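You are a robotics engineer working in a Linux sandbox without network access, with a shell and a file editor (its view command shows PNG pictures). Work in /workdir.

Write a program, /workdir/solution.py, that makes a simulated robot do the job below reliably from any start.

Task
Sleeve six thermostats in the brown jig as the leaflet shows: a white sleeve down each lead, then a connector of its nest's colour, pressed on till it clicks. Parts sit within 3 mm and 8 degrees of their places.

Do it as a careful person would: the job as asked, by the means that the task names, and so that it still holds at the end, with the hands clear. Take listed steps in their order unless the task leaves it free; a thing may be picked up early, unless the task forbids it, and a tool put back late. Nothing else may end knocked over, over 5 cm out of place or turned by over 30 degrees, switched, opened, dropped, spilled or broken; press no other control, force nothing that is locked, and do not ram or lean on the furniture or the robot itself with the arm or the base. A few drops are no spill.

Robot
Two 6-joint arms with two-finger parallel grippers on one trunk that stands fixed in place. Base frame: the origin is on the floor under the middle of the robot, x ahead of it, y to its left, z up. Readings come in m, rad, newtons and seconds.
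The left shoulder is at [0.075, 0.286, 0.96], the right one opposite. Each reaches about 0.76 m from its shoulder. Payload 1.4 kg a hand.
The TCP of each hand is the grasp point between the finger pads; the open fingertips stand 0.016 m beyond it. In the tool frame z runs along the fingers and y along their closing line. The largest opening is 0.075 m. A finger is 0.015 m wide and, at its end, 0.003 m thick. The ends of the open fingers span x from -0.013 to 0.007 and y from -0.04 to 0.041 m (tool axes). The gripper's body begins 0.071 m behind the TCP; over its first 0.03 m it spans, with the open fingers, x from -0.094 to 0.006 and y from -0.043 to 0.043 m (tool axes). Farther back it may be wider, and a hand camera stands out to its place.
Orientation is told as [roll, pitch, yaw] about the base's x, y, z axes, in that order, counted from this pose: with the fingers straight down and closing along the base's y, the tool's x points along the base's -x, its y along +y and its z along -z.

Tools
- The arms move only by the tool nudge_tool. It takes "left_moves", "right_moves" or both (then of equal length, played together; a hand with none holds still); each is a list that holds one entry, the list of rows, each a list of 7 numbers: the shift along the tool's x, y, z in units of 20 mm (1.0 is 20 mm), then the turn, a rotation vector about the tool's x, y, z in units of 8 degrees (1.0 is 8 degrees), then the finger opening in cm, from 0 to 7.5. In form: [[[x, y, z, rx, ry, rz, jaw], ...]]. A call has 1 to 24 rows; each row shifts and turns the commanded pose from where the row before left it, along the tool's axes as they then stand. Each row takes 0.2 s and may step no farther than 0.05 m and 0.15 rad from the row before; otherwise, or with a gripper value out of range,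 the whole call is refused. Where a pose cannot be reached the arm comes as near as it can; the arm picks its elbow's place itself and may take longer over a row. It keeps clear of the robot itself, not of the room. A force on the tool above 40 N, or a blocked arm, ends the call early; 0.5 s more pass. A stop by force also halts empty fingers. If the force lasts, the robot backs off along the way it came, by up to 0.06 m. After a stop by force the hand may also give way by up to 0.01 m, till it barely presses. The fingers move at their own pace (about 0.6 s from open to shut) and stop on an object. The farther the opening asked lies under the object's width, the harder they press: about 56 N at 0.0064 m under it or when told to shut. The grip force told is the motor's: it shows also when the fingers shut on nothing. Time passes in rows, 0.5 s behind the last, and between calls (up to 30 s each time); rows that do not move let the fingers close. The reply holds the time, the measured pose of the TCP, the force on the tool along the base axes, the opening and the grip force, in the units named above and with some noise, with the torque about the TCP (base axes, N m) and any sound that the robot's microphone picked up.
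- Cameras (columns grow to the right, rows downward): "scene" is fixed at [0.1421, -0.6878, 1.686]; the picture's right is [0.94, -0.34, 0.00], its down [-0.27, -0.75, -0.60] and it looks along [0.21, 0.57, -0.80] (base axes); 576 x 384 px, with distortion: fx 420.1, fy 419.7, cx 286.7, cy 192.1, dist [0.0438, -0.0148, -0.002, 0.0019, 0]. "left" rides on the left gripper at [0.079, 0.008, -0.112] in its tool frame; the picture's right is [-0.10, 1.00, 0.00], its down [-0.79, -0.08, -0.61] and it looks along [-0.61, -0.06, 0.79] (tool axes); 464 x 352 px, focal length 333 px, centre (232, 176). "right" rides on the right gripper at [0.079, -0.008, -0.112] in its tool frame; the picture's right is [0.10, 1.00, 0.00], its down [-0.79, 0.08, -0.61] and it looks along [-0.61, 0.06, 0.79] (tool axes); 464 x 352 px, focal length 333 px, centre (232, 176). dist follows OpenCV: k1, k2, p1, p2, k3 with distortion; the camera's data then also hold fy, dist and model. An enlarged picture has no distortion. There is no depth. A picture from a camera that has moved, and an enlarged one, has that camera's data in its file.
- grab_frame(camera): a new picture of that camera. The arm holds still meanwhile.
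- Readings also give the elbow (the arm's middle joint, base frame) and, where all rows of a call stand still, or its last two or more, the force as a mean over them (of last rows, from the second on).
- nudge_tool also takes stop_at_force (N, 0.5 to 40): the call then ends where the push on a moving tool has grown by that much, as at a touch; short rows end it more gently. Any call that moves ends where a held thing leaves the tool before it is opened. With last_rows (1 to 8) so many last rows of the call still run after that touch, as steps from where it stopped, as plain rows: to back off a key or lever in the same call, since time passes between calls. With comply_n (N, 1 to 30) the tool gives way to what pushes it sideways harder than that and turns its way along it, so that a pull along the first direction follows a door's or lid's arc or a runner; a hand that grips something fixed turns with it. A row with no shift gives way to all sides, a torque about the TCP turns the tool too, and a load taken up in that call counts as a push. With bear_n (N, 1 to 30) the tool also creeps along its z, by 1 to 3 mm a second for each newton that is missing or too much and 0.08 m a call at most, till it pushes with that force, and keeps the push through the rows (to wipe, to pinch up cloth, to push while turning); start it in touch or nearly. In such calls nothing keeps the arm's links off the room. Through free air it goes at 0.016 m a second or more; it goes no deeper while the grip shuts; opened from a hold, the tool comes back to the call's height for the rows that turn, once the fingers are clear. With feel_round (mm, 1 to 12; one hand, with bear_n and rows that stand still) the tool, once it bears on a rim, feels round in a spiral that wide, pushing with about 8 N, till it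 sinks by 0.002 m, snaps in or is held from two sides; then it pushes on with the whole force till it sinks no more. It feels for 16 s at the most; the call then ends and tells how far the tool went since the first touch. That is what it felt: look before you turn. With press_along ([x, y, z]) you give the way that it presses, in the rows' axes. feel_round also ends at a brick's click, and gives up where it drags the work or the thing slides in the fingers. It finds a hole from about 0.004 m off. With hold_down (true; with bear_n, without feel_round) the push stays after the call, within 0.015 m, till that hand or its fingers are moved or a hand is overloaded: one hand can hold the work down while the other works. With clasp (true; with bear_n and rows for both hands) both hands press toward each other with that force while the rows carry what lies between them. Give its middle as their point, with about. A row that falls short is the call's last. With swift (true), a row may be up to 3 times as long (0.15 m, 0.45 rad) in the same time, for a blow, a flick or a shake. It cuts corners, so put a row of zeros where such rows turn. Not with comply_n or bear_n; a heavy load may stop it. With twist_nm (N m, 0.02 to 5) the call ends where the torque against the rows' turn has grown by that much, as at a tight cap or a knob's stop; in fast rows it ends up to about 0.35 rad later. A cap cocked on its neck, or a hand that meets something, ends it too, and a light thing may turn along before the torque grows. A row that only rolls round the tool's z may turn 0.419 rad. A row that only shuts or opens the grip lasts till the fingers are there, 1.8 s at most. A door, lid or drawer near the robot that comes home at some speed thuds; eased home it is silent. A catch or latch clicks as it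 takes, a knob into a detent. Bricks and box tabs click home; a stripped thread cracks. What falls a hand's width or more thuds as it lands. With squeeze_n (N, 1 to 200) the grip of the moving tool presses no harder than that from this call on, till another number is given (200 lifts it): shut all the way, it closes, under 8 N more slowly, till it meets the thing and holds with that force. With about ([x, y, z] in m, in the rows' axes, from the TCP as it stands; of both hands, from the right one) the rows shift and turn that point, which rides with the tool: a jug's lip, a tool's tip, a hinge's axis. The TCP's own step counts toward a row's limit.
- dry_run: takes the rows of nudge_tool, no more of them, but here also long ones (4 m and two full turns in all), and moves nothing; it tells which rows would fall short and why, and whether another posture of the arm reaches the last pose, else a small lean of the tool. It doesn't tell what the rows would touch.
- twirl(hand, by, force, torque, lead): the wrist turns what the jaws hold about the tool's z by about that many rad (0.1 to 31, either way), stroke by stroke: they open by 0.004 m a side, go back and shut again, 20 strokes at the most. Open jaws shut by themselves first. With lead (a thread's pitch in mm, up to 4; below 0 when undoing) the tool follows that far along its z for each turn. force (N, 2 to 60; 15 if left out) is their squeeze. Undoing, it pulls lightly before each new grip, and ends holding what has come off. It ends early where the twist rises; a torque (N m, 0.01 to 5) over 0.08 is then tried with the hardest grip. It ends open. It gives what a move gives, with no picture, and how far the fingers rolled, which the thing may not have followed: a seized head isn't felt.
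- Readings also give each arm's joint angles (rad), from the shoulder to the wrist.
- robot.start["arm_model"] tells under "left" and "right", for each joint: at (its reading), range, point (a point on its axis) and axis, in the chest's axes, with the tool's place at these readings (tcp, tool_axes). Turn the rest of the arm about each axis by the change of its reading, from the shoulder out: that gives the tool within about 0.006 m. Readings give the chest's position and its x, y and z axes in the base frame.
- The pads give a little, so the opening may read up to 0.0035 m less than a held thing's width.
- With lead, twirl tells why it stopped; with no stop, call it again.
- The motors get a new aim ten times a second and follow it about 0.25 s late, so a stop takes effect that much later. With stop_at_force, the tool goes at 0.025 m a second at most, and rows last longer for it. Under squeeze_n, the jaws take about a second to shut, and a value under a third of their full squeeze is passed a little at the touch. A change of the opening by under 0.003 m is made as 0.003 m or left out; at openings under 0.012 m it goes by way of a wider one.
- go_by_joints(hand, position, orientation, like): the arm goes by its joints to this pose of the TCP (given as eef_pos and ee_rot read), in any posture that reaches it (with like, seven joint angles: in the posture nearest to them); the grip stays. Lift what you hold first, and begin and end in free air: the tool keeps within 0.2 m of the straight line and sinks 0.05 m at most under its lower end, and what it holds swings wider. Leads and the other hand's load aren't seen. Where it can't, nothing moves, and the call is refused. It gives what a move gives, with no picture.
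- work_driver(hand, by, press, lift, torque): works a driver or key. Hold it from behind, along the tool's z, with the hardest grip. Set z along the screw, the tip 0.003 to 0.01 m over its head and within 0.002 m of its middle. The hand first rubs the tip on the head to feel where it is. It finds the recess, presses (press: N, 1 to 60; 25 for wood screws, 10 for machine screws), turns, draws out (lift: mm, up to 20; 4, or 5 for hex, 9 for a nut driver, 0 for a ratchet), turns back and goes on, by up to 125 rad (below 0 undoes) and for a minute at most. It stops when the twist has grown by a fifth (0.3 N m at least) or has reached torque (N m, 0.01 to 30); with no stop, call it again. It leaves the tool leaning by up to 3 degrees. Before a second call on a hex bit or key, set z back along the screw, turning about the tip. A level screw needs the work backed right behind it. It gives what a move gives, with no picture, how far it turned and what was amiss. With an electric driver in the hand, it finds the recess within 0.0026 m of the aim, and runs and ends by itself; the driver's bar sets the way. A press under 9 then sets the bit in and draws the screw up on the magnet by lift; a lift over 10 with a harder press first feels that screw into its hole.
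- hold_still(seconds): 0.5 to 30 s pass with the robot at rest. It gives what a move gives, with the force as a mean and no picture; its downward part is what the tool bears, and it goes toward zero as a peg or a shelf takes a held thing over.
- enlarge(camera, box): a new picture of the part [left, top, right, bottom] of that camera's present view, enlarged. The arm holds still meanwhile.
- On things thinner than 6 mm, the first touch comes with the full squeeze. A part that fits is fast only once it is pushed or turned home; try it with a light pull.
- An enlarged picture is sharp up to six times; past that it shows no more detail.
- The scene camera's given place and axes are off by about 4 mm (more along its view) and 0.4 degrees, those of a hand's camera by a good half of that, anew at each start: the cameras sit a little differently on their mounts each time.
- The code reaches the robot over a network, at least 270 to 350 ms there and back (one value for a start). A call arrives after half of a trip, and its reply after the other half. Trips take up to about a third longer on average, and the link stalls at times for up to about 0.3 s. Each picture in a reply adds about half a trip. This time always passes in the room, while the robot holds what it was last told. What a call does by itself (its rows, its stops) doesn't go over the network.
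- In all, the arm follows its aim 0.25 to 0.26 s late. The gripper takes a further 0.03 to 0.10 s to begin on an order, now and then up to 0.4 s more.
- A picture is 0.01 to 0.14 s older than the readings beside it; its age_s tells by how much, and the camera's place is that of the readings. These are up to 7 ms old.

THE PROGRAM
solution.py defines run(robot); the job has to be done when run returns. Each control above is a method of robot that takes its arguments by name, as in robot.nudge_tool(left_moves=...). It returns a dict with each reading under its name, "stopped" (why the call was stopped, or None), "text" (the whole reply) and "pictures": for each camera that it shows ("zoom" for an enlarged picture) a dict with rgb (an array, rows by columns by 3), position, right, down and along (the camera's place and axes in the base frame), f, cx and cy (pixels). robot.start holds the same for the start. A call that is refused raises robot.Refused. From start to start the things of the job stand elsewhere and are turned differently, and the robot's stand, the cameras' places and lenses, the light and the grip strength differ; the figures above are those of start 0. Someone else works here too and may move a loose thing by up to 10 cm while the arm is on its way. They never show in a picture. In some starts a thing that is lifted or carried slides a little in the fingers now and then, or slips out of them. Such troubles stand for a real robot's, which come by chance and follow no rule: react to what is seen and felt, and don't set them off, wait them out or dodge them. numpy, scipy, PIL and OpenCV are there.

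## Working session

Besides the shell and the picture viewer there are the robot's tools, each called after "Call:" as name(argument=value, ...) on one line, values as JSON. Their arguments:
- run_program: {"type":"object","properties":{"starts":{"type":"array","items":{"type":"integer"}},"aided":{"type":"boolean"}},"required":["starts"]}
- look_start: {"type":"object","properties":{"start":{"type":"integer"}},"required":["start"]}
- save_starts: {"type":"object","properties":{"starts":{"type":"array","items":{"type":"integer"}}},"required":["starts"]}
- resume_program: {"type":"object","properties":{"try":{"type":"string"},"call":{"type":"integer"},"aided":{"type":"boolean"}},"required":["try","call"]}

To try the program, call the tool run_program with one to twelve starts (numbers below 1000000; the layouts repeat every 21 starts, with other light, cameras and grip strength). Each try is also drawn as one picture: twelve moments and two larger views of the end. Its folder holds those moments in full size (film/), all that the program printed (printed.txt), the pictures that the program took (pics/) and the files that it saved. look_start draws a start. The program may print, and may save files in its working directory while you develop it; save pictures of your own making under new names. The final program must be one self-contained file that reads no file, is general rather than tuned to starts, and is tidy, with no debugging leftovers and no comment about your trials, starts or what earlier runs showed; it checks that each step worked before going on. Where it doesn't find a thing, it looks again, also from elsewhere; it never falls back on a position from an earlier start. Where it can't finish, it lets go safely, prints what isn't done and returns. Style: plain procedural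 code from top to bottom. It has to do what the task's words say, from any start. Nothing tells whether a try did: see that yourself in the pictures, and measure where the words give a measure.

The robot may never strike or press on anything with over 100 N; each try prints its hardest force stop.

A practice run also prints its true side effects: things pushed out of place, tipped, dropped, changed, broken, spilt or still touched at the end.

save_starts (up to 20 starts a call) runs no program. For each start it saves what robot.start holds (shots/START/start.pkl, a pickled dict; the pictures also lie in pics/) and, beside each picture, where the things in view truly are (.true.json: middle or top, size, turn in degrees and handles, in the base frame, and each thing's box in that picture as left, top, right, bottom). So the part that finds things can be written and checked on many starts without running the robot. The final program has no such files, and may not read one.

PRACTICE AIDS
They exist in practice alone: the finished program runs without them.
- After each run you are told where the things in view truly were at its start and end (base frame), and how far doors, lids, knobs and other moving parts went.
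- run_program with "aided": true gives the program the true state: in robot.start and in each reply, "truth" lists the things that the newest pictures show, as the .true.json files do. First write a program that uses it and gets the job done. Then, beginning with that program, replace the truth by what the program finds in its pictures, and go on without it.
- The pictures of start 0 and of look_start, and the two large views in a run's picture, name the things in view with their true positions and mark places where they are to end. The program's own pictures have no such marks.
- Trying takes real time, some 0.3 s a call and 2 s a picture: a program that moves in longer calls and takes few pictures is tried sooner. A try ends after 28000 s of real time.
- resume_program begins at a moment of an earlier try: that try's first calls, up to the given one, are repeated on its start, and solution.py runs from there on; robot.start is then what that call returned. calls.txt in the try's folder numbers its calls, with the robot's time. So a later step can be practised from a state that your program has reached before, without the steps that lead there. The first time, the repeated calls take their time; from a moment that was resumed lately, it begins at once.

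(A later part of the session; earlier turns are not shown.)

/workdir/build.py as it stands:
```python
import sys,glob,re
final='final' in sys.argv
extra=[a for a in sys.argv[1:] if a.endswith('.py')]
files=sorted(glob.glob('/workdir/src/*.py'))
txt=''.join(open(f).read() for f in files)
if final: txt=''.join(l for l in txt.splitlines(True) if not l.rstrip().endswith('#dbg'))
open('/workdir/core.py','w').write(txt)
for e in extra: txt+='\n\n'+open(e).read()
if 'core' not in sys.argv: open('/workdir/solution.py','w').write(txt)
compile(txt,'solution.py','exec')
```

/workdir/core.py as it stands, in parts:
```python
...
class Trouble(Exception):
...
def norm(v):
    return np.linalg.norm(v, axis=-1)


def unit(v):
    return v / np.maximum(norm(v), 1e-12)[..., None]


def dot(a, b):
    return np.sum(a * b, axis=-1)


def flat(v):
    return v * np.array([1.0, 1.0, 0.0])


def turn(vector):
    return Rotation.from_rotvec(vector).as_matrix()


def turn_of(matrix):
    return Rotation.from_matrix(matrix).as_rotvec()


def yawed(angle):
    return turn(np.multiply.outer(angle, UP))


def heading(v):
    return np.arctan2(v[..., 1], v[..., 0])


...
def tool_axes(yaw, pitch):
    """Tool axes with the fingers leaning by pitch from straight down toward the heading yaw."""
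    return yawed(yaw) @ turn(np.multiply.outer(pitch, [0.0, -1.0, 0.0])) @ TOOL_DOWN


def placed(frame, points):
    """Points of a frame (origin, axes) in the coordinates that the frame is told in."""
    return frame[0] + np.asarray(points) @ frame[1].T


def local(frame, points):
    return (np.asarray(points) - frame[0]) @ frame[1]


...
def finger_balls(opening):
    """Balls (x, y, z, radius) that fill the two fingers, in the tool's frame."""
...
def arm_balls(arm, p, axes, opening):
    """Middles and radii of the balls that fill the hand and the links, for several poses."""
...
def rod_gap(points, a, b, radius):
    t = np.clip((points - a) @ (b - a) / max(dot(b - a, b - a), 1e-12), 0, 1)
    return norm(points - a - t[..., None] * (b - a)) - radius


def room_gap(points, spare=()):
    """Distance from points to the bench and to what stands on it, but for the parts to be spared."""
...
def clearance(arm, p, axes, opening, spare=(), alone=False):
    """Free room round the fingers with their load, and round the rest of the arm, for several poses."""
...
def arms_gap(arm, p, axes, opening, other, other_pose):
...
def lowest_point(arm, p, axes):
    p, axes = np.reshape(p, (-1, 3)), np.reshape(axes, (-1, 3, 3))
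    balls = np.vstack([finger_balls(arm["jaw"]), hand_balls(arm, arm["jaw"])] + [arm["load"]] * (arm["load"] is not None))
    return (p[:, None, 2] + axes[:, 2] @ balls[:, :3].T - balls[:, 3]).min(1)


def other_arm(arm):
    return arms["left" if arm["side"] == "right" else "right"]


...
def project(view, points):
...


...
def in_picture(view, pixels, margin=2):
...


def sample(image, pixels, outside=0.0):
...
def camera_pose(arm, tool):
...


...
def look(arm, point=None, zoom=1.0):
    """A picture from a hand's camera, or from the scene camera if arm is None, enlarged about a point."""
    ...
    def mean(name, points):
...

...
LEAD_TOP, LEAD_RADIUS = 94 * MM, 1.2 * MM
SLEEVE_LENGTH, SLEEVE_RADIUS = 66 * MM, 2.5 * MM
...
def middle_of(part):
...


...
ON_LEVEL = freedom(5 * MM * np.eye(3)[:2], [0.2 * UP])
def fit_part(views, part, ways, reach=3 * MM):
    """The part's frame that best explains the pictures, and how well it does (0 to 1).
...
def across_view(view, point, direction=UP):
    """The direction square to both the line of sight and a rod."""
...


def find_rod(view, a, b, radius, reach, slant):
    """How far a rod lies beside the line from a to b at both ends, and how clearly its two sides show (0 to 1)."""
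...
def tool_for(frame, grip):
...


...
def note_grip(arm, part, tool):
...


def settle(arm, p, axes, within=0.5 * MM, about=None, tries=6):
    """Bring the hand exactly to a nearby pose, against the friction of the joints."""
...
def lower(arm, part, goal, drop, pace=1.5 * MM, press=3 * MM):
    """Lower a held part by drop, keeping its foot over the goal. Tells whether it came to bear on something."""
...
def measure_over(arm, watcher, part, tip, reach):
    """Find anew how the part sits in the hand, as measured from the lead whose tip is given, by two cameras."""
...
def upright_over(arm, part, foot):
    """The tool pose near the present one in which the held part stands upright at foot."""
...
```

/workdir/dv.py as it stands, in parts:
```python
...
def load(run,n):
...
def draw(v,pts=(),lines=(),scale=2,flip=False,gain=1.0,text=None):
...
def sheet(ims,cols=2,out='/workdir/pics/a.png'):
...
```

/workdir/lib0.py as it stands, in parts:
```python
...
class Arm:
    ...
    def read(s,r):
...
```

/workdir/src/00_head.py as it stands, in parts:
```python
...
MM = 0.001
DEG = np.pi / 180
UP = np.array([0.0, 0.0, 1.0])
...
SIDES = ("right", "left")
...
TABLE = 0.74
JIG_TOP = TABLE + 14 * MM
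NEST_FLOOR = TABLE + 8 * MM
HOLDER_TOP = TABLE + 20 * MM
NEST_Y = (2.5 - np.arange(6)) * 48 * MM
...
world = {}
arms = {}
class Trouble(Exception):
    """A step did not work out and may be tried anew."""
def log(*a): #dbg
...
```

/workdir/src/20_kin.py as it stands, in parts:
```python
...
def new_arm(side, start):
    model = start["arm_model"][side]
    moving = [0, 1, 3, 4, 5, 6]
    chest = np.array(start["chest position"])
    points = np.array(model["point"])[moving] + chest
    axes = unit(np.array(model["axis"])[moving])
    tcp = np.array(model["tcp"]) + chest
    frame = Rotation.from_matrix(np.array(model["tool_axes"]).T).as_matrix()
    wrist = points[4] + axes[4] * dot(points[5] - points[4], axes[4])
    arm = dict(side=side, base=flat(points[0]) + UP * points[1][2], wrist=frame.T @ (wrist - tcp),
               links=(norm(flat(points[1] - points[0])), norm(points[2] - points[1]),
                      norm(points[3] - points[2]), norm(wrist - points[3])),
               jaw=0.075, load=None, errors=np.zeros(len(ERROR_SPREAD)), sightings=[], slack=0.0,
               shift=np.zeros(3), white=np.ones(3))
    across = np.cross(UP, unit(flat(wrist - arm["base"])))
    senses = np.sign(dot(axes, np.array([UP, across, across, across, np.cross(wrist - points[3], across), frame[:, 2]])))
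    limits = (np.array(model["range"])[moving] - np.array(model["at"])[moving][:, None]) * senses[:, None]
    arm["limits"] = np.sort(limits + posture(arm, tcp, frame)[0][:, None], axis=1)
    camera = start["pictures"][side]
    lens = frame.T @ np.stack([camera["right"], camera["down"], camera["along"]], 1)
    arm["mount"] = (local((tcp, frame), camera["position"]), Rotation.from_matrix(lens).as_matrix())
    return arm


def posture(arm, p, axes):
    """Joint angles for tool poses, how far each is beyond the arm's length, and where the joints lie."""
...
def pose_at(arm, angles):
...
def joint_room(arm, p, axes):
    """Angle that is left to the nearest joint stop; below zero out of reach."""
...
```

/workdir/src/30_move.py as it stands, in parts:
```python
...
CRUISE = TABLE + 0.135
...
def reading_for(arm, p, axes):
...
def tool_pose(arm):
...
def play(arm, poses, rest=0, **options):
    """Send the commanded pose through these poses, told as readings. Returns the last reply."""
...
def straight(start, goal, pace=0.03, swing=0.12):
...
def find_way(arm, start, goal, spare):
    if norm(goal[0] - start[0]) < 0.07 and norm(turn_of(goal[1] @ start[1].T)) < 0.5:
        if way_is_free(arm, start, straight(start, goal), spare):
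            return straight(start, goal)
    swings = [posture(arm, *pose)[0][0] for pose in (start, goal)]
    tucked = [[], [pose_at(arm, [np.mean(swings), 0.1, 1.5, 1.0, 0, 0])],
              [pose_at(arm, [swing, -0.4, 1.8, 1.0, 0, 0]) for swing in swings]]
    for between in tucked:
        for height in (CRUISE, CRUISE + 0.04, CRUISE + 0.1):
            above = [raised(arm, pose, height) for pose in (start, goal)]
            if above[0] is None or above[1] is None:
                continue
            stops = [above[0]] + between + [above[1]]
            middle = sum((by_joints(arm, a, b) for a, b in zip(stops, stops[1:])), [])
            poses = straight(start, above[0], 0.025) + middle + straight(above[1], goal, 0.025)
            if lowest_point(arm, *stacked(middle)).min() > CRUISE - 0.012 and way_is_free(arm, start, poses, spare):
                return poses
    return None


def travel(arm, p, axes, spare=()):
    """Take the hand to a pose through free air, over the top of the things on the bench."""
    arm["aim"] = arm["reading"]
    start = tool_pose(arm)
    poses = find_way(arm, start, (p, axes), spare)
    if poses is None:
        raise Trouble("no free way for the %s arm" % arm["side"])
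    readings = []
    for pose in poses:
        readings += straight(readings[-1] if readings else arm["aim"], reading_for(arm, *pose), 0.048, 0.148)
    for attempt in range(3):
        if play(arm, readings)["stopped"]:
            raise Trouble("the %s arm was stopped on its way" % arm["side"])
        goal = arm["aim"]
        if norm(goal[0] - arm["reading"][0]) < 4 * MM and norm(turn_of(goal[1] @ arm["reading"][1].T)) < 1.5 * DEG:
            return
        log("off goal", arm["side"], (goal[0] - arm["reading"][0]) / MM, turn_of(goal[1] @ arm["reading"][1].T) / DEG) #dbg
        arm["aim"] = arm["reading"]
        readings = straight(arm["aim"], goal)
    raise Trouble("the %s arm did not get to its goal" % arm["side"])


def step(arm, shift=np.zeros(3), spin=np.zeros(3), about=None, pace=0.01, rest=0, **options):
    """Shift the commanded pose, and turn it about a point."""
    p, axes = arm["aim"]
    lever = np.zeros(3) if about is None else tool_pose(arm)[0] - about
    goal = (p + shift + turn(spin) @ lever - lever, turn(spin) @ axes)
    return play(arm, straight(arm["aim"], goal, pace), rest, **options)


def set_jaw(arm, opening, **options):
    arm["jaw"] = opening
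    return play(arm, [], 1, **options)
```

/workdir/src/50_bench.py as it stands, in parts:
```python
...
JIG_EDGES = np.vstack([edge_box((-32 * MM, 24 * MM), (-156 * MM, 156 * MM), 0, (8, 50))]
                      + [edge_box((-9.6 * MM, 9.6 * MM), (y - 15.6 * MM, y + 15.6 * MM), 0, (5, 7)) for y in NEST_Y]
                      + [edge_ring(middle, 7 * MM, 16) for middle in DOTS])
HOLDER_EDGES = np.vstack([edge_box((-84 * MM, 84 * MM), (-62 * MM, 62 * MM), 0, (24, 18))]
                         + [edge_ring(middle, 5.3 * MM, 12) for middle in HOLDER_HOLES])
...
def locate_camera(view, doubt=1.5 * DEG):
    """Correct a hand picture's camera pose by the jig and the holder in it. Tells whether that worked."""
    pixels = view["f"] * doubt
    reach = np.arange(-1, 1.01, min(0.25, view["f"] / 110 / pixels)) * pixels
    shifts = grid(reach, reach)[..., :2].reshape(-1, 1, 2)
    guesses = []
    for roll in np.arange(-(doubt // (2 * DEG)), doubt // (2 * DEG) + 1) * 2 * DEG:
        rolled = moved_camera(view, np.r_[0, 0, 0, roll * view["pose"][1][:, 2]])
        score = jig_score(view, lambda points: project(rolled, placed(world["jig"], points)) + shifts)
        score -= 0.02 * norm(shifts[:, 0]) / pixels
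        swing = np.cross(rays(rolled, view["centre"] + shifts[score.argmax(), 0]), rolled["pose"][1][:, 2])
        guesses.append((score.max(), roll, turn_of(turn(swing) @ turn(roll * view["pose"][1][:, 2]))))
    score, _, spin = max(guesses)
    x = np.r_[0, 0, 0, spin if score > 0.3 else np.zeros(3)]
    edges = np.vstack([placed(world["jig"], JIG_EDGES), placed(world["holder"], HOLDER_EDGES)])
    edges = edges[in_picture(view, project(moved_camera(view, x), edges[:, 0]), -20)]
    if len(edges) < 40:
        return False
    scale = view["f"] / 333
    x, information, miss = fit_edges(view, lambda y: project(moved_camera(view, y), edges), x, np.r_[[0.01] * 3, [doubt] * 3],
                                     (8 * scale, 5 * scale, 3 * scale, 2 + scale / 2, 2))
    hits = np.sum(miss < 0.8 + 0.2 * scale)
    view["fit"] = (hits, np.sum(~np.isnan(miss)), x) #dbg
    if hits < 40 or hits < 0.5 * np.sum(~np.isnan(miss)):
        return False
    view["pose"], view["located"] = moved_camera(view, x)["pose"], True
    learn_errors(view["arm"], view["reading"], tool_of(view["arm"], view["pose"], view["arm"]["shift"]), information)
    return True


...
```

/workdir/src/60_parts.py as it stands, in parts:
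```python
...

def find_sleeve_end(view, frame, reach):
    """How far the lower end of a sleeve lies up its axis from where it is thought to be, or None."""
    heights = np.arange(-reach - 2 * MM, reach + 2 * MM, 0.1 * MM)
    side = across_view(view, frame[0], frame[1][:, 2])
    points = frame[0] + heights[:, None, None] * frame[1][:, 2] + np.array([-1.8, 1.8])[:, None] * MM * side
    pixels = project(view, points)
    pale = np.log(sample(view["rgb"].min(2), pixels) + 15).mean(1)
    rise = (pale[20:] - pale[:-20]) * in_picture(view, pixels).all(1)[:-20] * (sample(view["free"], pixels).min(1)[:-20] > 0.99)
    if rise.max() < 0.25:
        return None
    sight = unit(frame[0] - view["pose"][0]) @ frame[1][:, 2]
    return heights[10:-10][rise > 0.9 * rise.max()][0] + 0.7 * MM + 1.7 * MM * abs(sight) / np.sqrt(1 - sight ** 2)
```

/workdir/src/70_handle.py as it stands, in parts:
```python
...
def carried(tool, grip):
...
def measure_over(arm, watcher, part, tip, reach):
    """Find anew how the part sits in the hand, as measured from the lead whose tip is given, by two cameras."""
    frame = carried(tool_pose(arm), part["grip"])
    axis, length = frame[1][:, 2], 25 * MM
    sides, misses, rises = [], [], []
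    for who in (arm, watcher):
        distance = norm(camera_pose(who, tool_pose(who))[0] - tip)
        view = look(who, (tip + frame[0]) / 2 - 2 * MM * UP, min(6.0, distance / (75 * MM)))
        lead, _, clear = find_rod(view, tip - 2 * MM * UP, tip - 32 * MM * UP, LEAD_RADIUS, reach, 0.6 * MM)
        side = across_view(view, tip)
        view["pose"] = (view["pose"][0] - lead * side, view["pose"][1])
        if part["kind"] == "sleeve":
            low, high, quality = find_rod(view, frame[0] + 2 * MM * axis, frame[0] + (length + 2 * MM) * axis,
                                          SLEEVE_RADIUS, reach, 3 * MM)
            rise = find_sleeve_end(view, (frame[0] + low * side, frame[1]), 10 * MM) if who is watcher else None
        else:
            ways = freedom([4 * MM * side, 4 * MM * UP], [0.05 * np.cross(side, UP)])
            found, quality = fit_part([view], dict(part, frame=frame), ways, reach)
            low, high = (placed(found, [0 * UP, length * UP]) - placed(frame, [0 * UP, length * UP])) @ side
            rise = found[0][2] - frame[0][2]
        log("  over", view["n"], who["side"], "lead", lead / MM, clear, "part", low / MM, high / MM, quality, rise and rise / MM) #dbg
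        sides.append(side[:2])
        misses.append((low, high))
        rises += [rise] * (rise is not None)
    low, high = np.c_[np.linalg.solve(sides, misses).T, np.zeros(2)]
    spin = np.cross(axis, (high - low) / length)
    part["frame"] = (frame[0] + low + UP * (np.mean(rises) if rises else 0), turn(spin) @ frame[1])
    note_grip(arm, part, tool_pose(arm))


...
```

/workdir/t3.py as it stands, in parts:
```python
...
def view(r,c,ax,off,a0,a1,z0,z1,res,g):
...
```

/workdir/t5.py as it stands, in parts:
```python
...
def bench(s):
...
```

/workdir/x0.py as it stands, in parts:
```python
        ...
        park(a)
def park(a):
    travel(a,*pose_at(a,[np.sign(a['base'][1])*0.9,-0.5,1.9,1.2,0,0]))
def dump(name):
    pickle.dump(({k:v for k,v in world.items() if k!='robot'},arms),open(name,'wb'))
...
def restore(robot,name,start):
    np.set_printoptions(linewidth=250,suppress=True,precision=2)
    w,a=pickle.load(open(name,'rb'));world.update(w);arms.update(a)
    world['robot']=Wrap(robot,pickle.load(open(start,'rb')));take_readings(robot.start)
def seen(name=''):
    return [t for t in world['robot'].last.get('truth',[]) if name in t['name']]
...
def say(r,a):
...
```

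```bash
cd /workdir && python3 - <<'EOF'
p='/workdir/src/00_head.py';s=open(p).read()
s=s.replace('NEST_FLOOR = TABLE + 8 * MM','NEST_FLOOR = TABLE + 9 * MM')
open(p,'w').write(s)

p='/workdir/src/30_move.py';s=open(p).read()
s=s.replace('''            poses = straight(start, above[0], 0.025) + middle + straight(above[1], goal, 0.025)
''','''            poses = straight(start, above[0], 0.025) + [above[0]] + middle + [above[1]] + straight(above[1], goal, 0.025)
''')
old=s[s.index('def travel('):s.index('def step(')]
new='''def travel(arm, p, axes, spare=()):
    """Take the hand to a pose through free air, over the top of the things on the bench."""
    arm["aim"] = arm["reading"]
    poses = find_way(arm, tool_pose(arm), (p, axes), spare)
    if poses is None and not other_arm(arm)["parked"] and not arm["parking"]:
        park(other_arm(arm))
        poses = find_way(arm, tool_pose(arm), (p, axes), spare)
    if poses is None:
        raise Trouble("no free way for the %s arm" % arm["side"])
    arm["parked"] = False
    readings = [arm["aim"]]
    for pose in poses:
        readings += straight(readings[-1], reading_for(arm, *pose), 0.048, 0.148)
    readings = readings[1:-1] + straight(readings[-2], readings[-1], 0.008, 0.05)
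    for attempt in range(3):
        if play(arm, readings, 1)["stopped"]:
            raise Trouble("the %s arm was stopped on its way" % arm["side"])
        goal = arm["aim"]
        if norm(goal[0] - arm["reading"][0]) < 6 * MM and norm(turn_of(goal[1] @ arm["reading"][1].T)) < 2 * DEG:
            return
        log("off goal", arm["side"], (goal[0] - arm["reading"][0]) / MM, turn_of(goal[1] @ arm["reading"][1].T) / DEG) #dbg
        arm["aim"] = arm["reading"]
        readings = straight(arm["aim"], goal)
    raise Trouble("the %s arm did not get to its goal" % arm["side"])


def park(arm):
    """Fold the arm up to its own side, out of the way of the other one and of the scene camera."""
    if arm["parked"]:
        return
    arm["parking"] = True
    try:
        travel(arm, *pose_at(arm, [np.sign(arm["base"][1]) * 0.9, -0.5, 1.9, 1.2, 0, 0]))
    finally:
        arm["parking"] = False
    arm["parked"] = True


'''
s=s.replace(old,new)
open(p,'w').write(s)
p='/workdir/src/20_kin.py';s=open(p).read()
s=s.replace('slack=0.0,','slack=0.0, parked=False, parking=False,')
open(p,'w').write(s)

p='/workdir/src/50_bench.py';s=open(p).read()
s=s.replace('''    edges = np.vstack([placed(world["jig"], JIG_EDGES), placed(world["holder"], HOLDER_EDGES)])
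''','''    edges = placed(world["jig"], JIG_EDGES)
''').replace('by the jig and the holder in it','by the jig in it')
open(p,'w').write(s)
p='/workdir/x0.py';s=open(p).read()
s=s[:s.index('def park(a)')]+s[s.index('def dump('):]
s=s.replace("arms.update(a)\n","arms.update(a)\n    for q in arms.values():q.setdefault('parked',False);q['parking']=False\n")
open(p,'w').write(s)
EOF
cat > src/65_plan.py <<'EOF'


# ---------------------------------------------------------------- choosing poses

def combinations(*choices):
    return [values.ravel() for values in np.meshgrid(*choices, indexing="ij")]


def pitch_of(axes):
    return np.arctan2(-axes[..., 2, 0], -axes[..., 2, 2])


def strain(arm, p, axes):
    """What it costs to work near the joints' stops; infinite out of reach."""
    room = joint_room(arm, p, axes)
    return np.where(room > 0.06, 3 * np.maximum(0.35 - room, 0), np.inf)


def hidden(eye, points, spare, blockers):
    """Whether parts, boxes or the balls of an arm come between a camera and any of these points."""
    for point in points:
        line = point + np.linspace(0, 1, 50)[4:, None] ** 2 * (eye - point)
        if room_gap(line, spare).min() < 1.5 * MM:
            return True
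        if len(blockers) and (rod_gap(blockers[:, :3], eye, point, 0) - blockers[:, 3]).min() < 0.5 * MM:
            return True
    return False


def balls_of(arm, pose):
    middles, radii = arm_balls(arm, pose[0][None], pose[1][None], arm["opening"])
    fingers = finger_balls(arm["opening"])
    return np.vstack([np.c_[middles[0], radii], np.c_[placed(pose, fingers[:, :3]), fingers[:, 3]]])


def viewpoints(arm, target, elevations, distances):
    """Tool poses that have the target in the free half of the camera's picture, with the ways they look."""
    yaw, elevation, distance = combinations(np.arange(0, 360, 15) * DEG, np.array(elevations) * DEG, distances)
    axes = tool_axes(yaw, 66 * DEG - elevation)
    sight = axes @ arm["mount"][1] @ unit(np.array([0, -0.25, 1]))
    p = target - distance[:, None] * sight - axes @ arm["mount"][0]
    first = posture(arm, *tool_pose(arm))[0]
    cost = strain(arm, p, axes) + 0.25 * norm(posture(arm, p, axes)[0] - first)
    return p, axes, sight, distance, cost


def view_for(arm, target, spare=(), unlike=None):
    """A pose above all things from which the camera sees a place well, with its cost; None if there is none."""
    p, axes, sight, distance, cost = viewpoints(arm, target, (30, 40, 50, 60, 70), (0.24, 0.28, 0.33, 0.39, 0.46))
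    cost = cost + 6 * distance + 3 * (1 + sight[:, 2]) + np.where(lowest_point(arm, p, axes) > CRUISE - 0.01, 0, np.inf)
    if unlike is not None:
        cost += 20 * np.maximum(sight @ unlike - np.cos(35 * DEG), 0)
    spots = target + np.array([(0, 0, 0), (9, 9, 0), (9, -9, 0), (-9, 9, 0), (-9, -9, 0)]) * MM
    for i in np.argsort(cost)[:min(80, np.isfinite(cost).sum())]:
        eye = camera_pose(arm, (p[i], axes[i]))[0]
        if min(clearance(arm, p[i], axes[i], 0.075, alone=True))[0] > 0.015 and not hidden(eye, spots, spare, []):
            return cost[i], (p[i], axes[i])
    return None


def watch_from(watcher, arm, poses, tip, spare):
    """A pose from which the other hand sees a lead's tip from the side while this hand goes through poses."""
    p, axes, sight, distance, cost = viewpoints(watcher, tip, (20, 30, 40, 50), (0.2, 0.25, 0.3, 0.36, 0.43, 0.5))
    apart = abs(unit(flat(sight)) @ across_view(dict(pose=camera_pose(arm, poses[0])), tip))
    cost = cost + 3 * distance + 4 * (1 - apart) + 2 * abs(sight[:, 2] + 0.55) + np.where(apart > 0.6, 0, np.inf)
    blockers = balls_of(arm, poses[0])
    for i in np.argsort(cost)[:min(150, np.isfinite(cost).sum())]:
        eye = camera_pose(watcher, (p[i], axes[i]))[0]
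        if (min(clearance(watcher, p[i], axes[i], watcher["jaw"], alone=True))[0] > 0.015
                and min(arms_gap(watcher, p[i], axes[i], watcher["jaw"], arm, pose)[0] for pose in poses) > 0.025
                and not hidden(eye, tip + np.array([8, -5, -25])[:, None] * MM * UP, spare, blockers)
                and not in_line(eye, tip, spare)):
            return p[i], axes[i]
    return None


def in_line(eye, tip, spare):
    """Whether another upright part stands so nearly in line with a lead that it could be taken for it."""
    side = unit(np.cross(UP, tip - eye))
    return any(abs((part["frame"][0] - tip) @ side) < 10 * MM and norm(flat(part["frame"][0] - tip)) < 0.12
               for part in world["parts"] if stands(part) and not part.get("held") and not any(part is s for s in spare))


def stands(part):
    return part["frame"][1][2, 2] > 0.7


def support_under(point):
    """Height of what a thing at this place lies on."""
    for frame, low, high in world["supports"]:
        if np.all(local(frame, point)[:2] > low[:2]) and np.all(local(frame, point)[:2] < high[:2]):
            return frame[0][2]
    return TABLE


def tip_depth(axes):
    """How far the lowest corner of the fingertips is under the TCP."""
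    return -(axes[..., 2, :] @ (np.array([(-6, 0, 16), (7, 0, 16)]) * MM).T).min(-1)


def grasps(part):
    """Tool poses in which the fingers lie round a part, and what speaks against each."""
    foot, axis, kind = part["frame"][0], part["frame"][1][:, 2], part["kind"]
    if stands(part):
        heights = dict(thermostat=(32, 45, 60, 75, 86), sleeve=(38, 46, 54), connector=(22,))[kind]
        height, yaw, pitch = combinations(np.array(heights) * MM, np.arange(0, 360, 10) * DEG, np.arange(-20, 86, 7.5) * DEG)
        axes = turn(np.cross(UP, axis)) @ tool_axes(yaw, pitch)
        return foot + height[:, None] * axis, axes, 25 * (height - height.min()) + 1.5 * abs(pitch - 22 * DEG)
    places = dict(thermostat=(35, 70, 80), sleeve=(33, 45), connector=(14.5, 12))[kind]
    place, way, pitch = combinations(np.array(places) * MM, (0, np.pi), np.arange(-35, 61, 2.5) * DEG)
    axes = tool_axes(heading(axis) + way, pitch)
    spot = foot + place[:, None] * axis
    p = spot - 13 * MM * axes[..., 2]
    floor = support_under(middle_of(part))
    p[:, 2] = np.maximum(floor + 0.5 * MM, spot[:, 2] - 4 * MM) + tip_depth(axes)
    return p, axes, 100 * abs(place - place[0]) * (kind == "connector") + abs(pitch)


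def crowding(arm, p, axes, opening, spare, lifts):
    """What it costs to have the hand near things in this pose and above it; infinite if it is too near."""
    lifts = np.array(lifts) * MM
    near, far = clearance(arm, p + lifts[:, None] * UP, np.array([axes] * len(lifts)), opening, spare, alone=True)
    if near.min() < 1.2 * MM or far.min() < 4 * MM:
        return np.inf
    return 0.25 * max(5 - near[1:].min() / MM, 0) + 0.12 * max(15 - far.min() / MM, 0)


def choose_move(part, goals, rise, sides=SIDES, spare=(), worth=None):
    """The best way to bring a part to one of the goals (origins, axes, costs), coming down to it by rise.

    Returns the arm, how it has the part, how wide it opens for it, and the goal's number; or None.
    """
    p, axes, cost = grasps(part)
    grips = (dot((part["frame"][0] - p)[:, None], axes.transpose(0, 2, 1)), axes.transpose(0, 2, 1) @ part["frame"][1])
    spare, options = [part, *spare], []
    for side in sides:
        arm = arms[side]
        start = cost + strain(arm, p, axes) + strain(arm, p + 0.025 * UP, axes)
        some = np.flatnonzero(np.isfinite(start))
        there = tool_for((goals[0], goals[1]), (grips[0][some, None], grips[1][some, None]))
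        total = start[some, None] + goals[2] + strain(arm, *there) + strain(arm, there[0] + rise * UP, there[1])
        if worth is not None:
            total = total + worth(*there)
        options += [(total[i, j], side, some[i], j) for i, j in np.argwhere(np.isfinite(total))]
    options.sort()
    best, takes, checks = (np.inf, None), {}, 0
    for total, side, i, j in options:
        if total >= best[0] or checks > 500:
            break
        arm, grip = arms[side], (grips[0][i], grips[1][i])
        if (side, i) not in takes:
            checks += 0.5
            takes[side, i] = min((crowding(arm, p[i], axes[i], opening, spare, (2, 6, 25, 55, 90)) + extra, opening)
                                 for opening, extra in (((0.022, 0),) if stands(part) else ((0.02, 0), (0.014, 0.7))))
        if total + takes[side, i][0] < best[0]:
            checks += 1
            there = tool_for((goals[0][j], goals[1][j]), grip)
            total += takes[side, i][0] + crowding(arm, *there, 0.018, spare, (2, 6, 30, 60, 90))
            if total < best[0]:
                best = (total, dict(arm=arm, grip=grip, opening=takes[side, i][1], goal=j, cost=total))
    return best[1]


def nest_frame(nest):
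    """Where a thermostat is to sit: its screw toward the end of the jig that the leaflet shows it facing."""
    return placed(world["jig"], (0, NEST_Y[nest], NEST_FLOOR - JIG_TOP)), world["jig"][1] @ yawed(-90 * DEG)


def upright_goals(foot):
    axes = yawed(np.arange(0, 360, 7.5) * DEG)
    return np.tile(foot, (len(axes), 1)), axes, np.zeros(len(axes))
EOF
cat > e2.py <<'EOF'
def run(robot):
    restore(robot,'/workdir/runs/012_start5/state.pkl','/workdir/runs/009_start5/start.pkl')
    world['supports']=[(world['jig'],(-0.032,-0.156),(0.024,0.156))]
    a=arms['left'];t=world['parts'][5]
    nest=(placed(world['jig'],(0,NEST_Y[0],0.003)),world['jig'][1]@yawed(-90*DEG))
    log(lower(a,t,nest[0],8*MM,2.5*MM))
    set_jaw(a,0.02);t['held']=False;a['load']=None;t['frame']=nest_frame(0)
    v=look(a,nest[0],1.6);log(locate_camera(v),v['fit'][:2]);t['frame'],q=fit_part([v],t,ON_LEVEL);log((t['frame'][0]-nest_frame(0)[0])/MM,q)
    tip=t['frame'][0]+LEAD_TOP*UP
    a['jaw']=0.06;park(a)
    s=world['parts'][8]
    goals=upright_goals(t['frame'][0]+12*MM*UP)
    m=choose_move(s,goals,0.09,spare=[t]);log(m)
    b=m['arm'];b['jaw']=m['opening'];g,R=tool_for(s['frame'],m['grip'])
    travel(b,g,R)
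    v=look(b,g-0.012*UP,2.5);r=find_rod(v,s['frame'][0]+0.018*UP,g,SLEEVE_RADIUS,6*MM,2*MM);log(np.array(r)*1000)
    s['frame']=(s['frame'][0]+r[0]*across_view(v,g),s['frame'][1]);settle(b,*tool_for(s['frame'],m['grip']),0.7*MM,tries=3)
    say(set_jaw(b,0),b);note_grip(b,s,tool_pose(b))
    step(b,0.03*UP,pace=0.004);look(b)
    G=tool_for((tip+8*MM*UP,goals[1][m['goal']]),s['grip'])
    travel(b,*G)
    travel(a,*watch_from(a,b,[G,(G[0]-0.09*UP,G[1])],tip,[t]))
    for k in range(3):
        measure_over(b,a,s,tip,4*MM);log('foot',(s['frame'][0]-tip)/MM,s['frame'][1][:,2]/DEG)
        settle(b,*upright_over(b,s,tip+5*MM*UP),0.7*MM,about=tip+5*MM*UP,tries=3)
    near('',tip)
    log(lower(b,s,tip,14*MM))
    look(a,tip,4);look(b,tip,2);near('',tip)
    log(lower(b,s,tip,72*MM,8*MM))
    look(a,tip-0.05*UP,2);near('',tip)
    set_jaw(b,0.02);s['held']=False;b['load']=None;s['frame']=(t['frame'][0]+10*MM*UP,np.eye(3))
    near('',tip)
    park(b)
    look(a,tip-0.04*UP,2);near('',tip)
    dump('state.pkl');world['robot'].hold_still(seconds=0.5)
EOF
python3 build.py x0.py e2.py
```

```text
(no output)
```

Call:
resume_program(try="runs/012_start5", call=57, aided=true)

```text
start 5: the program ran to its end; ended at 183 s after 63 calls; force stops 0; side effects: none; picture: runs/016_start5/film.png
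truly, at the start (base frame, m): stiff-lead thermostat middle [0.478, 0.196, 0.787], turned 160.0 degrees; short sleeve middle [0.537, -0.313, 0.777], turned -90.0 degrees; stiff-lead thermostat middle [0.632, 0.037, 0.787], turned 178.0 degrees; short sleeve middle [0.537, -0.355, 0.777], turned -90.0 degrees; stiff-lead thermostat middle [0.585, 0.182, 0.787], turned 124.0 degrees; short sleeve middle [0.537, -0.397, 0.777], turned -90.0 degrees; stiff-lead thermostat middle [0.432, -0.044, 0.787], turned -168.0 degrees; short sleeve middle [0.581, -0.313, 0.777], turned -90.0 degrees; stiff-lead thermostat middle [0.692, 0.234, 0.787], turned -1.0 degrees; short sleeve middle [0.581, -0.355, 0.777], turned -90.0 degrees; stiff-lead thermostat middle [0.402, 0.019, 0.787], turned -120.0 degrees; short sleeve middle [0.581, -0.397, 0.777], turned -90.0 degrees; red connector middle [0.486, -0.074, 0.753], turned -153.0 degrees; blue connector middle [0.369, -0.328, 0.745], turned 162.0 degrees; yellow connector middle [0.508, -0.117, 0.759], turned 48.0 degrees; blue connector middle [0.503, -0.274, 0.745], turned 178.0 degrees
truly, at the end (base frame, m): stiff-lead thermostat middle [0.478, 0.196, 0.787], turned 160.0 degrees; short sleeve middle [0.537, -0.313, 0.777], turned -90.0 degrees; stiff-lead thermostat middle [0.632, 0.037, 0.787], turned 178.0 degrees; short sleeve middle [0.537, -0.355, 0.777], turned -90.0 degrees; stiff-lead thermostat middle [0.585, 0.182, 0.787], turned 124.0 degrees; short sleeve middle [0.485, 0.02, 0.791], turned -82.0 degrees; stiff-lead thermostat middle [0.432, -0.044, 0.787], turned -168.0 degrees; short sleeve middle [0.581, -0.313, 0.777], turned -90.0 degrees; stiff-lead thermostat middle [0.692, 0.234, 0.787], turned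 -1.0 degrees; short sleeve middle [0.581, -0.355, 0.777], turned -90.0 degrees; stiff-lead thermostat middle [0.485, 0.02, 0.796], turned -90.0 degrees; short sleeve middle [0.581, -0.397, 0.777], turned -90.0 degrees; red connector middle [0.486, -0.074, 0.753], turned -153.0 degrees; blue connector middle [0.369, -0.328, 0.745], turned 162.0 degrees; yellow connector middle [0.508, -0.117, 0.759], turned 48.0 degrees; blue connector middle [0.503, -0.274, 0.745], turned 178.0 degrees
 -4.62 931.86]
 118.6 None tcp [ 532.67 -399.51  781.86] F [-4.9  2.   0.7] open 4.1 57.6 lag [-2.63  0.94 -3.25] []
 132.6   over 22 right lead 0.76 0.83 part 0.65 0.57 0.91 None
 132.6   over 23 left lead -0.44 0.81 part 3.03 2.78 0.49 -5.83
 132.6 foot [ 1.15 -0.98  0.02] [-0.09  0.04 57.3 ]
 136.2   over 24 right lead -0.07 0.81 part 0.72 0.85 0.78 None
 136.2   over 25 left lead -0.38 0.81 part 0.25 0.69 0.66 0.87
 136.2 foot [0.64 0.58 5.89] [ 0.57  0.38 57.29]
 139.7   over 26 right lead 0.03 0.83 part 0.02 -0.14 0.77 None
 139.7   over 27 left lead -0.27 0.79 part 0.45 0.02 0.69 -7.73
 139.7 foot [ 0.2   0.13 -3.11] [-0.64 -0.51 57.29]
 144.5 short sleeve [0.485, 0.02, 0.895] yaw -82.0 tilt 1 z [0.862, 0.928] d thermostat [0.485, 0.02, 0.796] yaw -91.0 tilt 0 z [0.749, 0.843]
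 146.3    lower [-0.51 -0.09  3.92] 0.85 [0.  0.9 0.9]
 147.5    lower [-1.38 -0.78  1.71] 0.15 [0.  0.  1.5]
 148.8    lower [-1.05 -0.58  1.01] 0.95 [-0.6 -0.6  1.1]
 150.0    lower [-0.87 -0.4  -1.69] -0.25 [4.3 3.6 1. ]
 151.3    lower [-0.83 -0.38 -2.99] -0.05 [2.8 2.3 1.6]
 152.5    lower [-0.4  -0.03 -4.09] 0.35 [-4.7 -4.3 -1.2]
 153.8    lower [ 0.12  0.31 -5.08] 0.85 [-3.8 -4.  -0.6]
 155.0    lower [ 0.43  0.26 -7.08] 0.35 [-3.9 -3.2 -0.6]
 156.2    lower [-0.36 -0.29 -9.39] -0.45 [2.7 1.8 1.1]
 156.2 False
 156.2 short sleeve [0.485, 0.02, 0.88] yaw -82.0 tilt 2 z [0.847, 0.913] d thermostat [0.485, 0.02, 0.796] yaw -91.0 tilt 0 z [0.749, 0.843]
 159.0    lower [  0.69   0.4  -15.78] 1.15 [0.1 0.4 2.1]
 160.2    lower [ -0.41  -0.22 -24.3 ] 0.65 [-2.1 -0.7  0.6]
 161.5    lower [  0.25   0.09 -30.88] 2.05 [0.1 0.2 0.5]
 162.7    lower [ -0.17  -0.2  -39.28] 1.65 [1.5 1.2 1.5]
 164.0    lower [  0.4   -0.29 -48.09] 0.85 [ 0.1 -0.8  0.7]
 165.2    lower [  0.55  -0.19 -56.59] 0.35 [-5.1 -4.3  1.2]
 166.4    lower [  0.41  -0.4  -64.69] 0.25 [1.4 0.8 0.9]
 167.7    lower [  0.67   0.1  -71.19] 1.75 [ 0.1 -0.1  1.3]
 168.9    lower [  0.15  -0.42 -80.5 ] 0.45 [-4.8 -4.2  0.1]
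 170.2    lower [  0.29  -0.34 -81.3 ] 0.65 [-2.7 -2.8  0.6]
 170.2 False
 170.2 short sleeve [0.485, 0.02, 0.809] yaw -82.0 tilt 1 z [0.776, 0.842] d thermostat [0.485, 0.02, 0.796] yaw -90.0 tilt 0 z [0.749, 0.843]
 172.4 short sleeve [0.485, 0.02, 0.791] yaw -82.0 tilt 0 z [0.758, 0.824] d thermostat [0.485, 0.02, 0.796] yaw -90.0 tilt 0 z [0.749, 0.843]
 180.9 short sleeve [0.485, 0.02, 0.791] yaw -82.0 tilt 0 z [0.758, 0.824] d thermostat [0.485, 0.02, 0.796] yaw -90.0 tilt 0 z [0.749, 0.843]
```

```bash
cd /workdir && cat > sh.py <<'EOF'
import sys
exec(open('/workdir/dv.py').read())
run=sys.argv[1];cols=int(sys.argv[2]);sc=float(sys.argv[3])
import glob
if '_' not in run: run=glob.glob(f'/workdir/runs/{run}_*')[0].split('/')[-1]
ims=[]
for n in sys.argv[4:]:
    a,b=(n.split('-')+[n])[:2]
    for k in range(int(a),int(b)+1):
        try:v=load(run,k)
        except FileNotFoundError:continue
        ims.append(draw(v,scale=sc*464/v['rgb'].shape[1],flip=bool(v['arm']),text='%d %s t=%.0f'%(k,v['arm']['side'] if v['arm'] else 'scene',v['clock'])))
sheet(ims,cols)
EOF
python3 sh.py 016 4 0.9 20-31
```

```text
(no output)
```

View /workdir/pics/a.png

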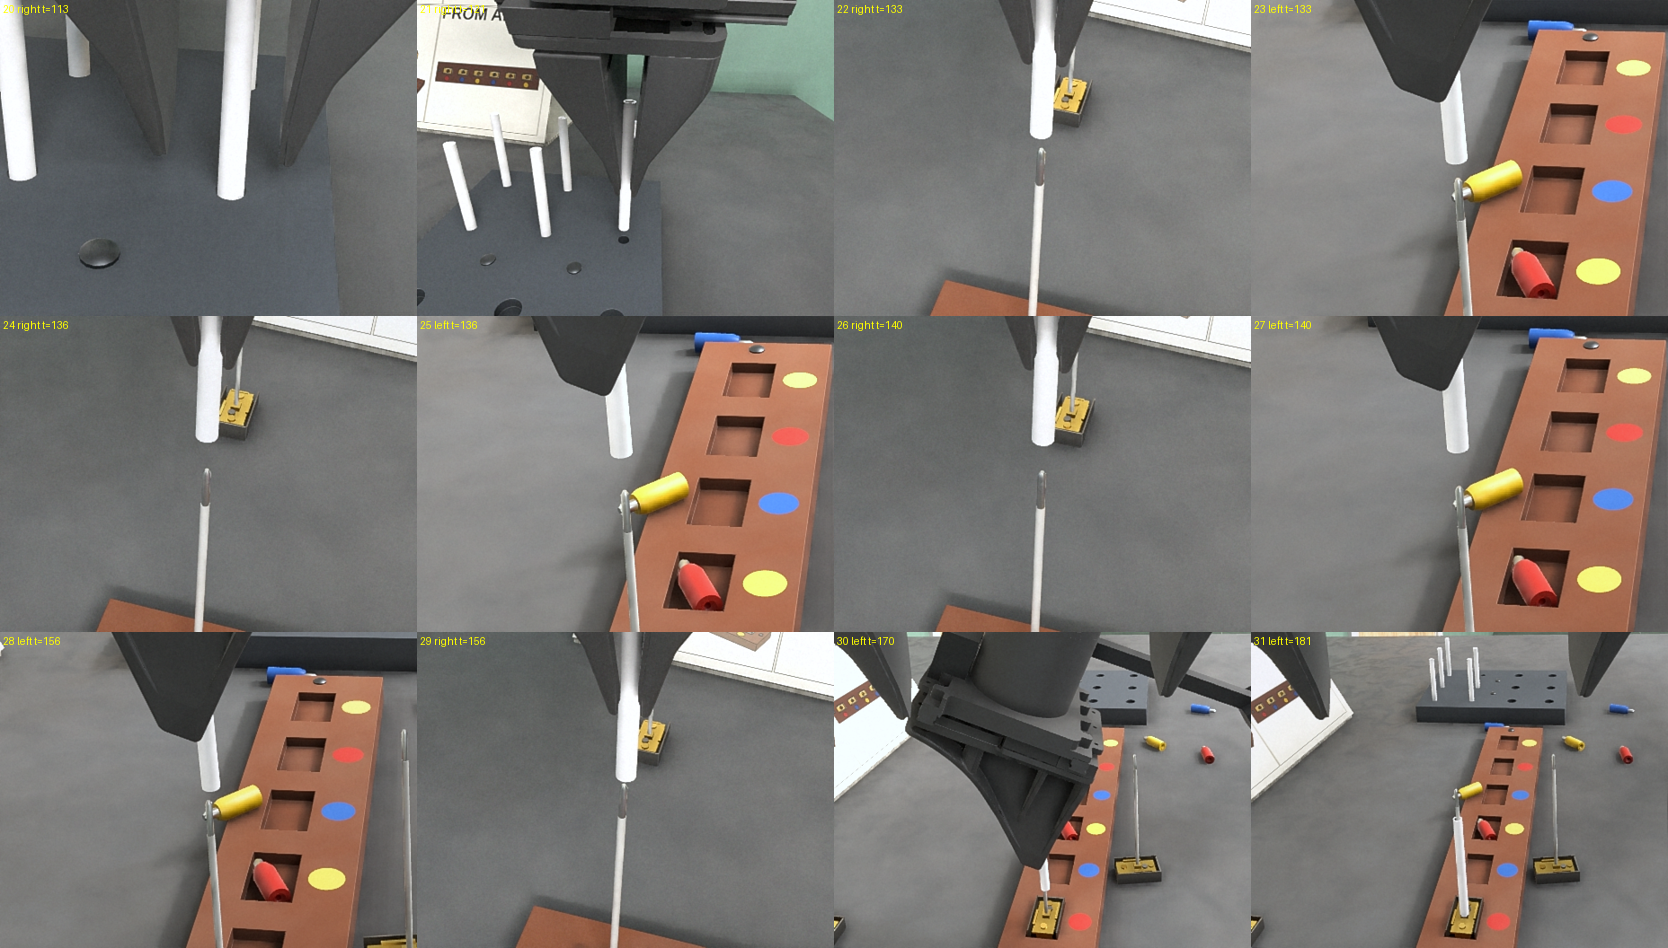

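```bash
cd /workdir && python3 - <<'EOF'
p='/workdir/src/60_parts.py';s=open(p).read()
s=s[:s.index('def find_sleeve_end')]+'''def find_sleeve_end(view, frame, reach):
    """How far the lower end of a sleeve lies up its axis from where it is thought to be, or None."""
    heights = np.arange(reach + 2 * MM, -reach - 2 * MM, -0.1 * MM)
    side = across_view(view, frame[0], frame[1][:, 2])
    points = frame[0] + heights[:, None, None] * frame[1][:, 2] + np.array([-1.7, 1.7])[:, None] * MM * side
    pixels = project(view, points)
    pale = np.log(sample(view["rgb"].min(2), pixels) + 15).mean(1)
    clear = in_picture(view, pixels).all(1) & (sample(view["free"], pixels).min(1) > 0.99)
    falls = np.flatnonzero((pale[:-16] - pale[16:] > 0.3) & clear[:-16] & clear[16:])
    if len(falls) == 0:
        return None
    sight = unit(frame[0] - view["pose"][0]) @ frame[1][:, 2]
    return heights[16:][falls[0]] + 1.8 * MM * abs(sight) / np.sqrt(1 - sight ** 2)
'''
open(p,'w').write(s)
p='/workdir/src/70_handle.py';s=open(p).read()
s=s.replace(" if who is watcher else None","")
open(p,'w').write(s)
EOF
grep -n hold_still runs/016_start5/calls.txt
cat > e2.py <<'EOF'
def run(robot):
    restore(robot,'/workdir/runs/016_start5/state.pkl','/workdir/runs/009_start5/start.pkl')
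    t=world['parts'][5];s=world['parts'][8];c=world['parts'][16]
    tip=t['frame'][0]+LEAD_TOP*UP
    goals=upright_goals(tip-10*MM*UP)
    b=arms['right'];b['jaw']=0.05
    travel(b,*view_for(b,middle_of(c),[c])[1]);v=look(b,middle_of(c),5);c['frame'],q=fit_part([v],c,ON_LEVEL,5*MM);log(c['frame'][0]*1000,q)
    m=choose_move(c,goals,0.02,spare=[t,s]);log(m['arm']['side'],m['grip'],m['opening'],m['cost'])
    b=m['arm'];a=other_arm(b);b['jaw']=m['opening'];g,R=tool_for(c['frame'],m['grip']);log('pitch',pitch_of(R)/DEG)
    travel(b,g+0.012*UP,R)
    v=look(b,middle_of(c),4);c['frame'],q=fit_part([v],c,ON_LEVEL);log(c['frame'][0]*1000,q)
    g,R=tool_for(c['frame'],m['grip']);settle(b,g+3*MM*UP,R,0.8*MM,tries=3);settle(b,g,R,0.6*MM,tries=3);log((tool_pose(b)[0]-g)/MM)
    say(set_jaw(b,0),b)
    v=look(b,middle_of(c),4);c['frame'],q=fit_part([v],c,ON_LEVEL);log(c['frame'][0]*1000,q)
    note_grip(b,c,tool_pose(b))
    step(b,0.03*UP,pace=0.01);look(b,middle_of(c)+0.03*UP,3)
    G=tool_for((tip+8*MM*UP,goals[1][m['goal']]),c['grip'])
    travel(b,*G)
    travel(a,*watch_from(a,b,[G,(G[0]-0.02*UP,G[1])],tip,[t,s]))
    for k in range(2):
        measure_over(b,a,c,tip,4*MM);log('foot',(c['frame'][0]-tip)/MM,c['frame'][1][:,2]/DEG)
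        settle(b,*upright_over(b,c,tip+4*MM*UP),0.7*MM,about=tip+4*MM*UP,tries=3)
    near('',tip)
    log(lower(b,c,tip,20*MM))
    look(a,tip,4);look(b,tip,2);near('',tip)
    dump('state.pkl');world['robot'].hold_still(seconds=0.5)
    for k in range(10):
        foot=carried(tool_pose(b),c['grip'])
        r=step(b,0.5*flat(tip-foot[0])-2.5*MM*UP,0.5*np.cross(foot[1][:,2],UP),foot[0],rest=1);say(r,b);foot=carried(tool_pose(b),c['grip']);log((foot[0]-tip)/MM,foot[1][:,2]/DEG)
        if r['stopped'] or 'click' in r['text']:break
    look(a,tip,4);look(b,tip,2);near('',tip)
EOF
python3 build.py x0.py e2.py
```

```text
29:29 55.5 s hold_still
57:57 92.0 s hold_still
120:120 183.2 s hold_still
```

Call:
resume_program(try="runs/016_start5", call=120, aided=true)

```text
start 5: the program ran to its end; ended at 254 s after 52 calls; force stops 0; side effects: sl tip4 is still touched; picture: runs/017_start5/film.png
truly, at the start (base frame, m): stiff-lead thermostat middle [0.478, 0.196, 0.787], turned 160.0 degrees; short sleeve middle [0.537, -0.313, 0.777], turned -90.0 degrees; stiff-lead thermostat middle [0.632, 0.037, 0.787], turned 178.0 degrees; short sleeve middle [0.537, -0.355, 0.777], turned -90.0 degrees; stiff-lead thermostat middle [0.585, 0.182, 0.787], turned 124.0 degrees; short sleeve middle [0.537, -0.397, 0.777], turned -90.0 degrees; stiff-lead thermostat middle [0.432, -0.044, 0.787], turned -168.0 degrees; short sleeve middle [0.581, -0.313, 0.777], turned -90.0 degrees; stiff-lead thermostat middle [0.692, 0.234, 0.787], turned -1.0 degrees; short sleeve middle [0.581, -0.355, 0.777], turned -90.0 degrees; stiff-lead thermostat middle [0.402, 0.019, 0.787], turned -120.0 degrees; short sleeve middle [0.581, -0.397, 0.777], turned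 -90.0 degrees; red connector middle [0.486, -0.074, 0.753], turned -153.0 degrees; blue connector middle [0.369, -0.328, 0.745], turned 162.0 degrees; yellow connector middle [0.508, -0.117, 0.759], turned 48.0 degrees; blue connector middle [0.503, -0.274, 0.745], turned 178.0 degrees
truly, at the end (base frame, m): stiff-lead thermostat middle [0.478, 0.196, 0.787], turned 160.0 degrees; stiff-lead thermostat middle [0.632, 0.037, 0.787], turned 178.0 degrees; stiff-lead thermostat middle [0.585, 0.182, 0.787], turned 124.0 degrees; short sleeve middle [0.487, 0.022, 0.791], turned -82.0 degrees; stiff-lead thermostat middle [0.432, -0.044, 0.787], turned -168.0 degrees; stiff-lead thermostat middle [0.692, 0.234, 0.787], turned -1.0 degrees; stiff-lead thermostat middle [0.487, 0.022, 0.796], turned -90.0 degrees; red connector middle [0.486, -0.074, 0.753], turned -153.0 degrees; blue connector middle [0.369, -0.328, 0.745], turned 162.0 degrees; yellow connector middle [0.508, -0.117, 0.759], turned 48.0 degrees; red connector middle [0.489, 0.018, 0.856], turned 174.0 degrees; sleeving leaflet middle [0.802, -0.107, 0.873], turned -97.0 degrees
short sleeve [0.485, 0.021, 0.791] yaw -82.0 tilt 0 z [0.758, 0.824] d thermostat [0.485, 0.02, 0.796] yaw -90.0 tilt 0 z [0.749, 0.843] ed connector [0.487, 0.016, 0.856] yaw 175.0 tilt 16 z [0.842, 0.87]
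 241.1 None tcp [468.48  17.4  855.67] F [0.1 0.8 8.6] open 7.9 58.2 lag [-1.95 -1.93 -7.69] ['right hand out of reach, approached as far as the arm can: row 1 (row 1: joint 4 at its end (1 is at the shoulder); short by 0.004 m and 0.017 rad)']
 241.1 [ 0.52  0.31 -1.91] [ 0.53 -0.15 57.29]
 242.4 None tcp [468.59  17.87 855.78] F [ 0.1 -0.2  6.1] open 7.9 58.2 lag [ -2.07  -2.97 -10.34] []
 242.4 [ 0.64  0.92 -1.77] [ 0.51 -0.67 57.29]
 243.6 None tcp [469.51  18.89 855.08] F [ 1.   1.  12.1] open 7.9 58.2 lag [ -3.86  -3.74 -12.18] []
 243.6 [ 1.58  1.91 -2.45] [ 0.41 -0.54 57.29]
 244.7 None tcp [469.33  19.13 855.08] F [ 0.6  0.1 12.2] open 7.9 58.2 lag [ -4.7   -4.63 -14.72] ['right hand out of reach, approached as far as the arm can: row 1 (row 1: joint 4 at its end (1 is at the shoulder); short by 0.005 m and 0.017 rad)']
 244.7 [ 1.39  2.19 -2.46] [ 0.42 -0.53 57.29]
 246.0 None tcp [469.74  19.15 854.58] F [ 2.1  0.  15.1] open 7.9 57.5 lag [ -5.65  -5.95 -16.75] []
 246.0 [ 1.81  2.17 -2.95] [ 0.41 -0.54 57.29]
 247.2 None tcp [469.91  17.98 854.59] F [ 2.9  2.8 13. ] open 7.9 58.4 lag [ -6.11  -6.67 -19.28] []
 247.2 [ 2.    0.9  -2.95] [ 0.45 -0.61 57.29]
 248.3 None tcp [469.73  18.22 854.59] F [ 3.4  2.6 12.7] open 7.9 58.3 lag [ -7.16  -7.04 -21.81] ['right hand out of reach, approached as far as the arm can: row 1 (row 1: joint 4 at its end (1 is at the shoulder); short by 0.004 m and 0.017 rad)']
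 248.3 [ 1.81  1.18 -2.95] [ 0.45 -0.61 57.29]
 249.5 None tcp [470.06  18.71 853.99] F [ 2.   1.3 18.5] open 7.9 58.0 lag [ -8.22  -8.35 -23.75] []
 249.5 [ 2.15  1.66 -3.55] [ 0.42 -0.61 57.29]
 250.8 None tcp [469.76  18.91 853.19] F [ 1.8  0.6 20.9] open 7.9 57.9 lag [ -9.05  -9.3  -25.48] []
 250.8 [ 1.86  1.75 -4.36] [ 0.42 -0.38 57.29]
 251.8 None tcp [469.76  18.71 852.89] F [ 2.5  1.6 21.2] open 7.9 58.1 lag [-10.03  -9.93 -27.72] ['right hand out of reach, approached as far as the arm can: row 1 (row 1: joint 4 at its end (1 is at the shoulder); short by 0.005 m and 0.017 rad)']
 251.8 [ 1.85  1.5  -4.68] [ 0.47 -0.27 57.29]
 251.8 short sleeve [0.487, 0.022, 0.791] yaw -82.0 tilt 2 z [0.758, 0.824] d thermostat [0.487, 0.022, 0.796] yaw -90.0 tilt 2 z [0.748, 0.843] ed connector [0.489, 0.018, 0.856] yaw 174.0 tilt 17 z [0.841, 0.87]
```

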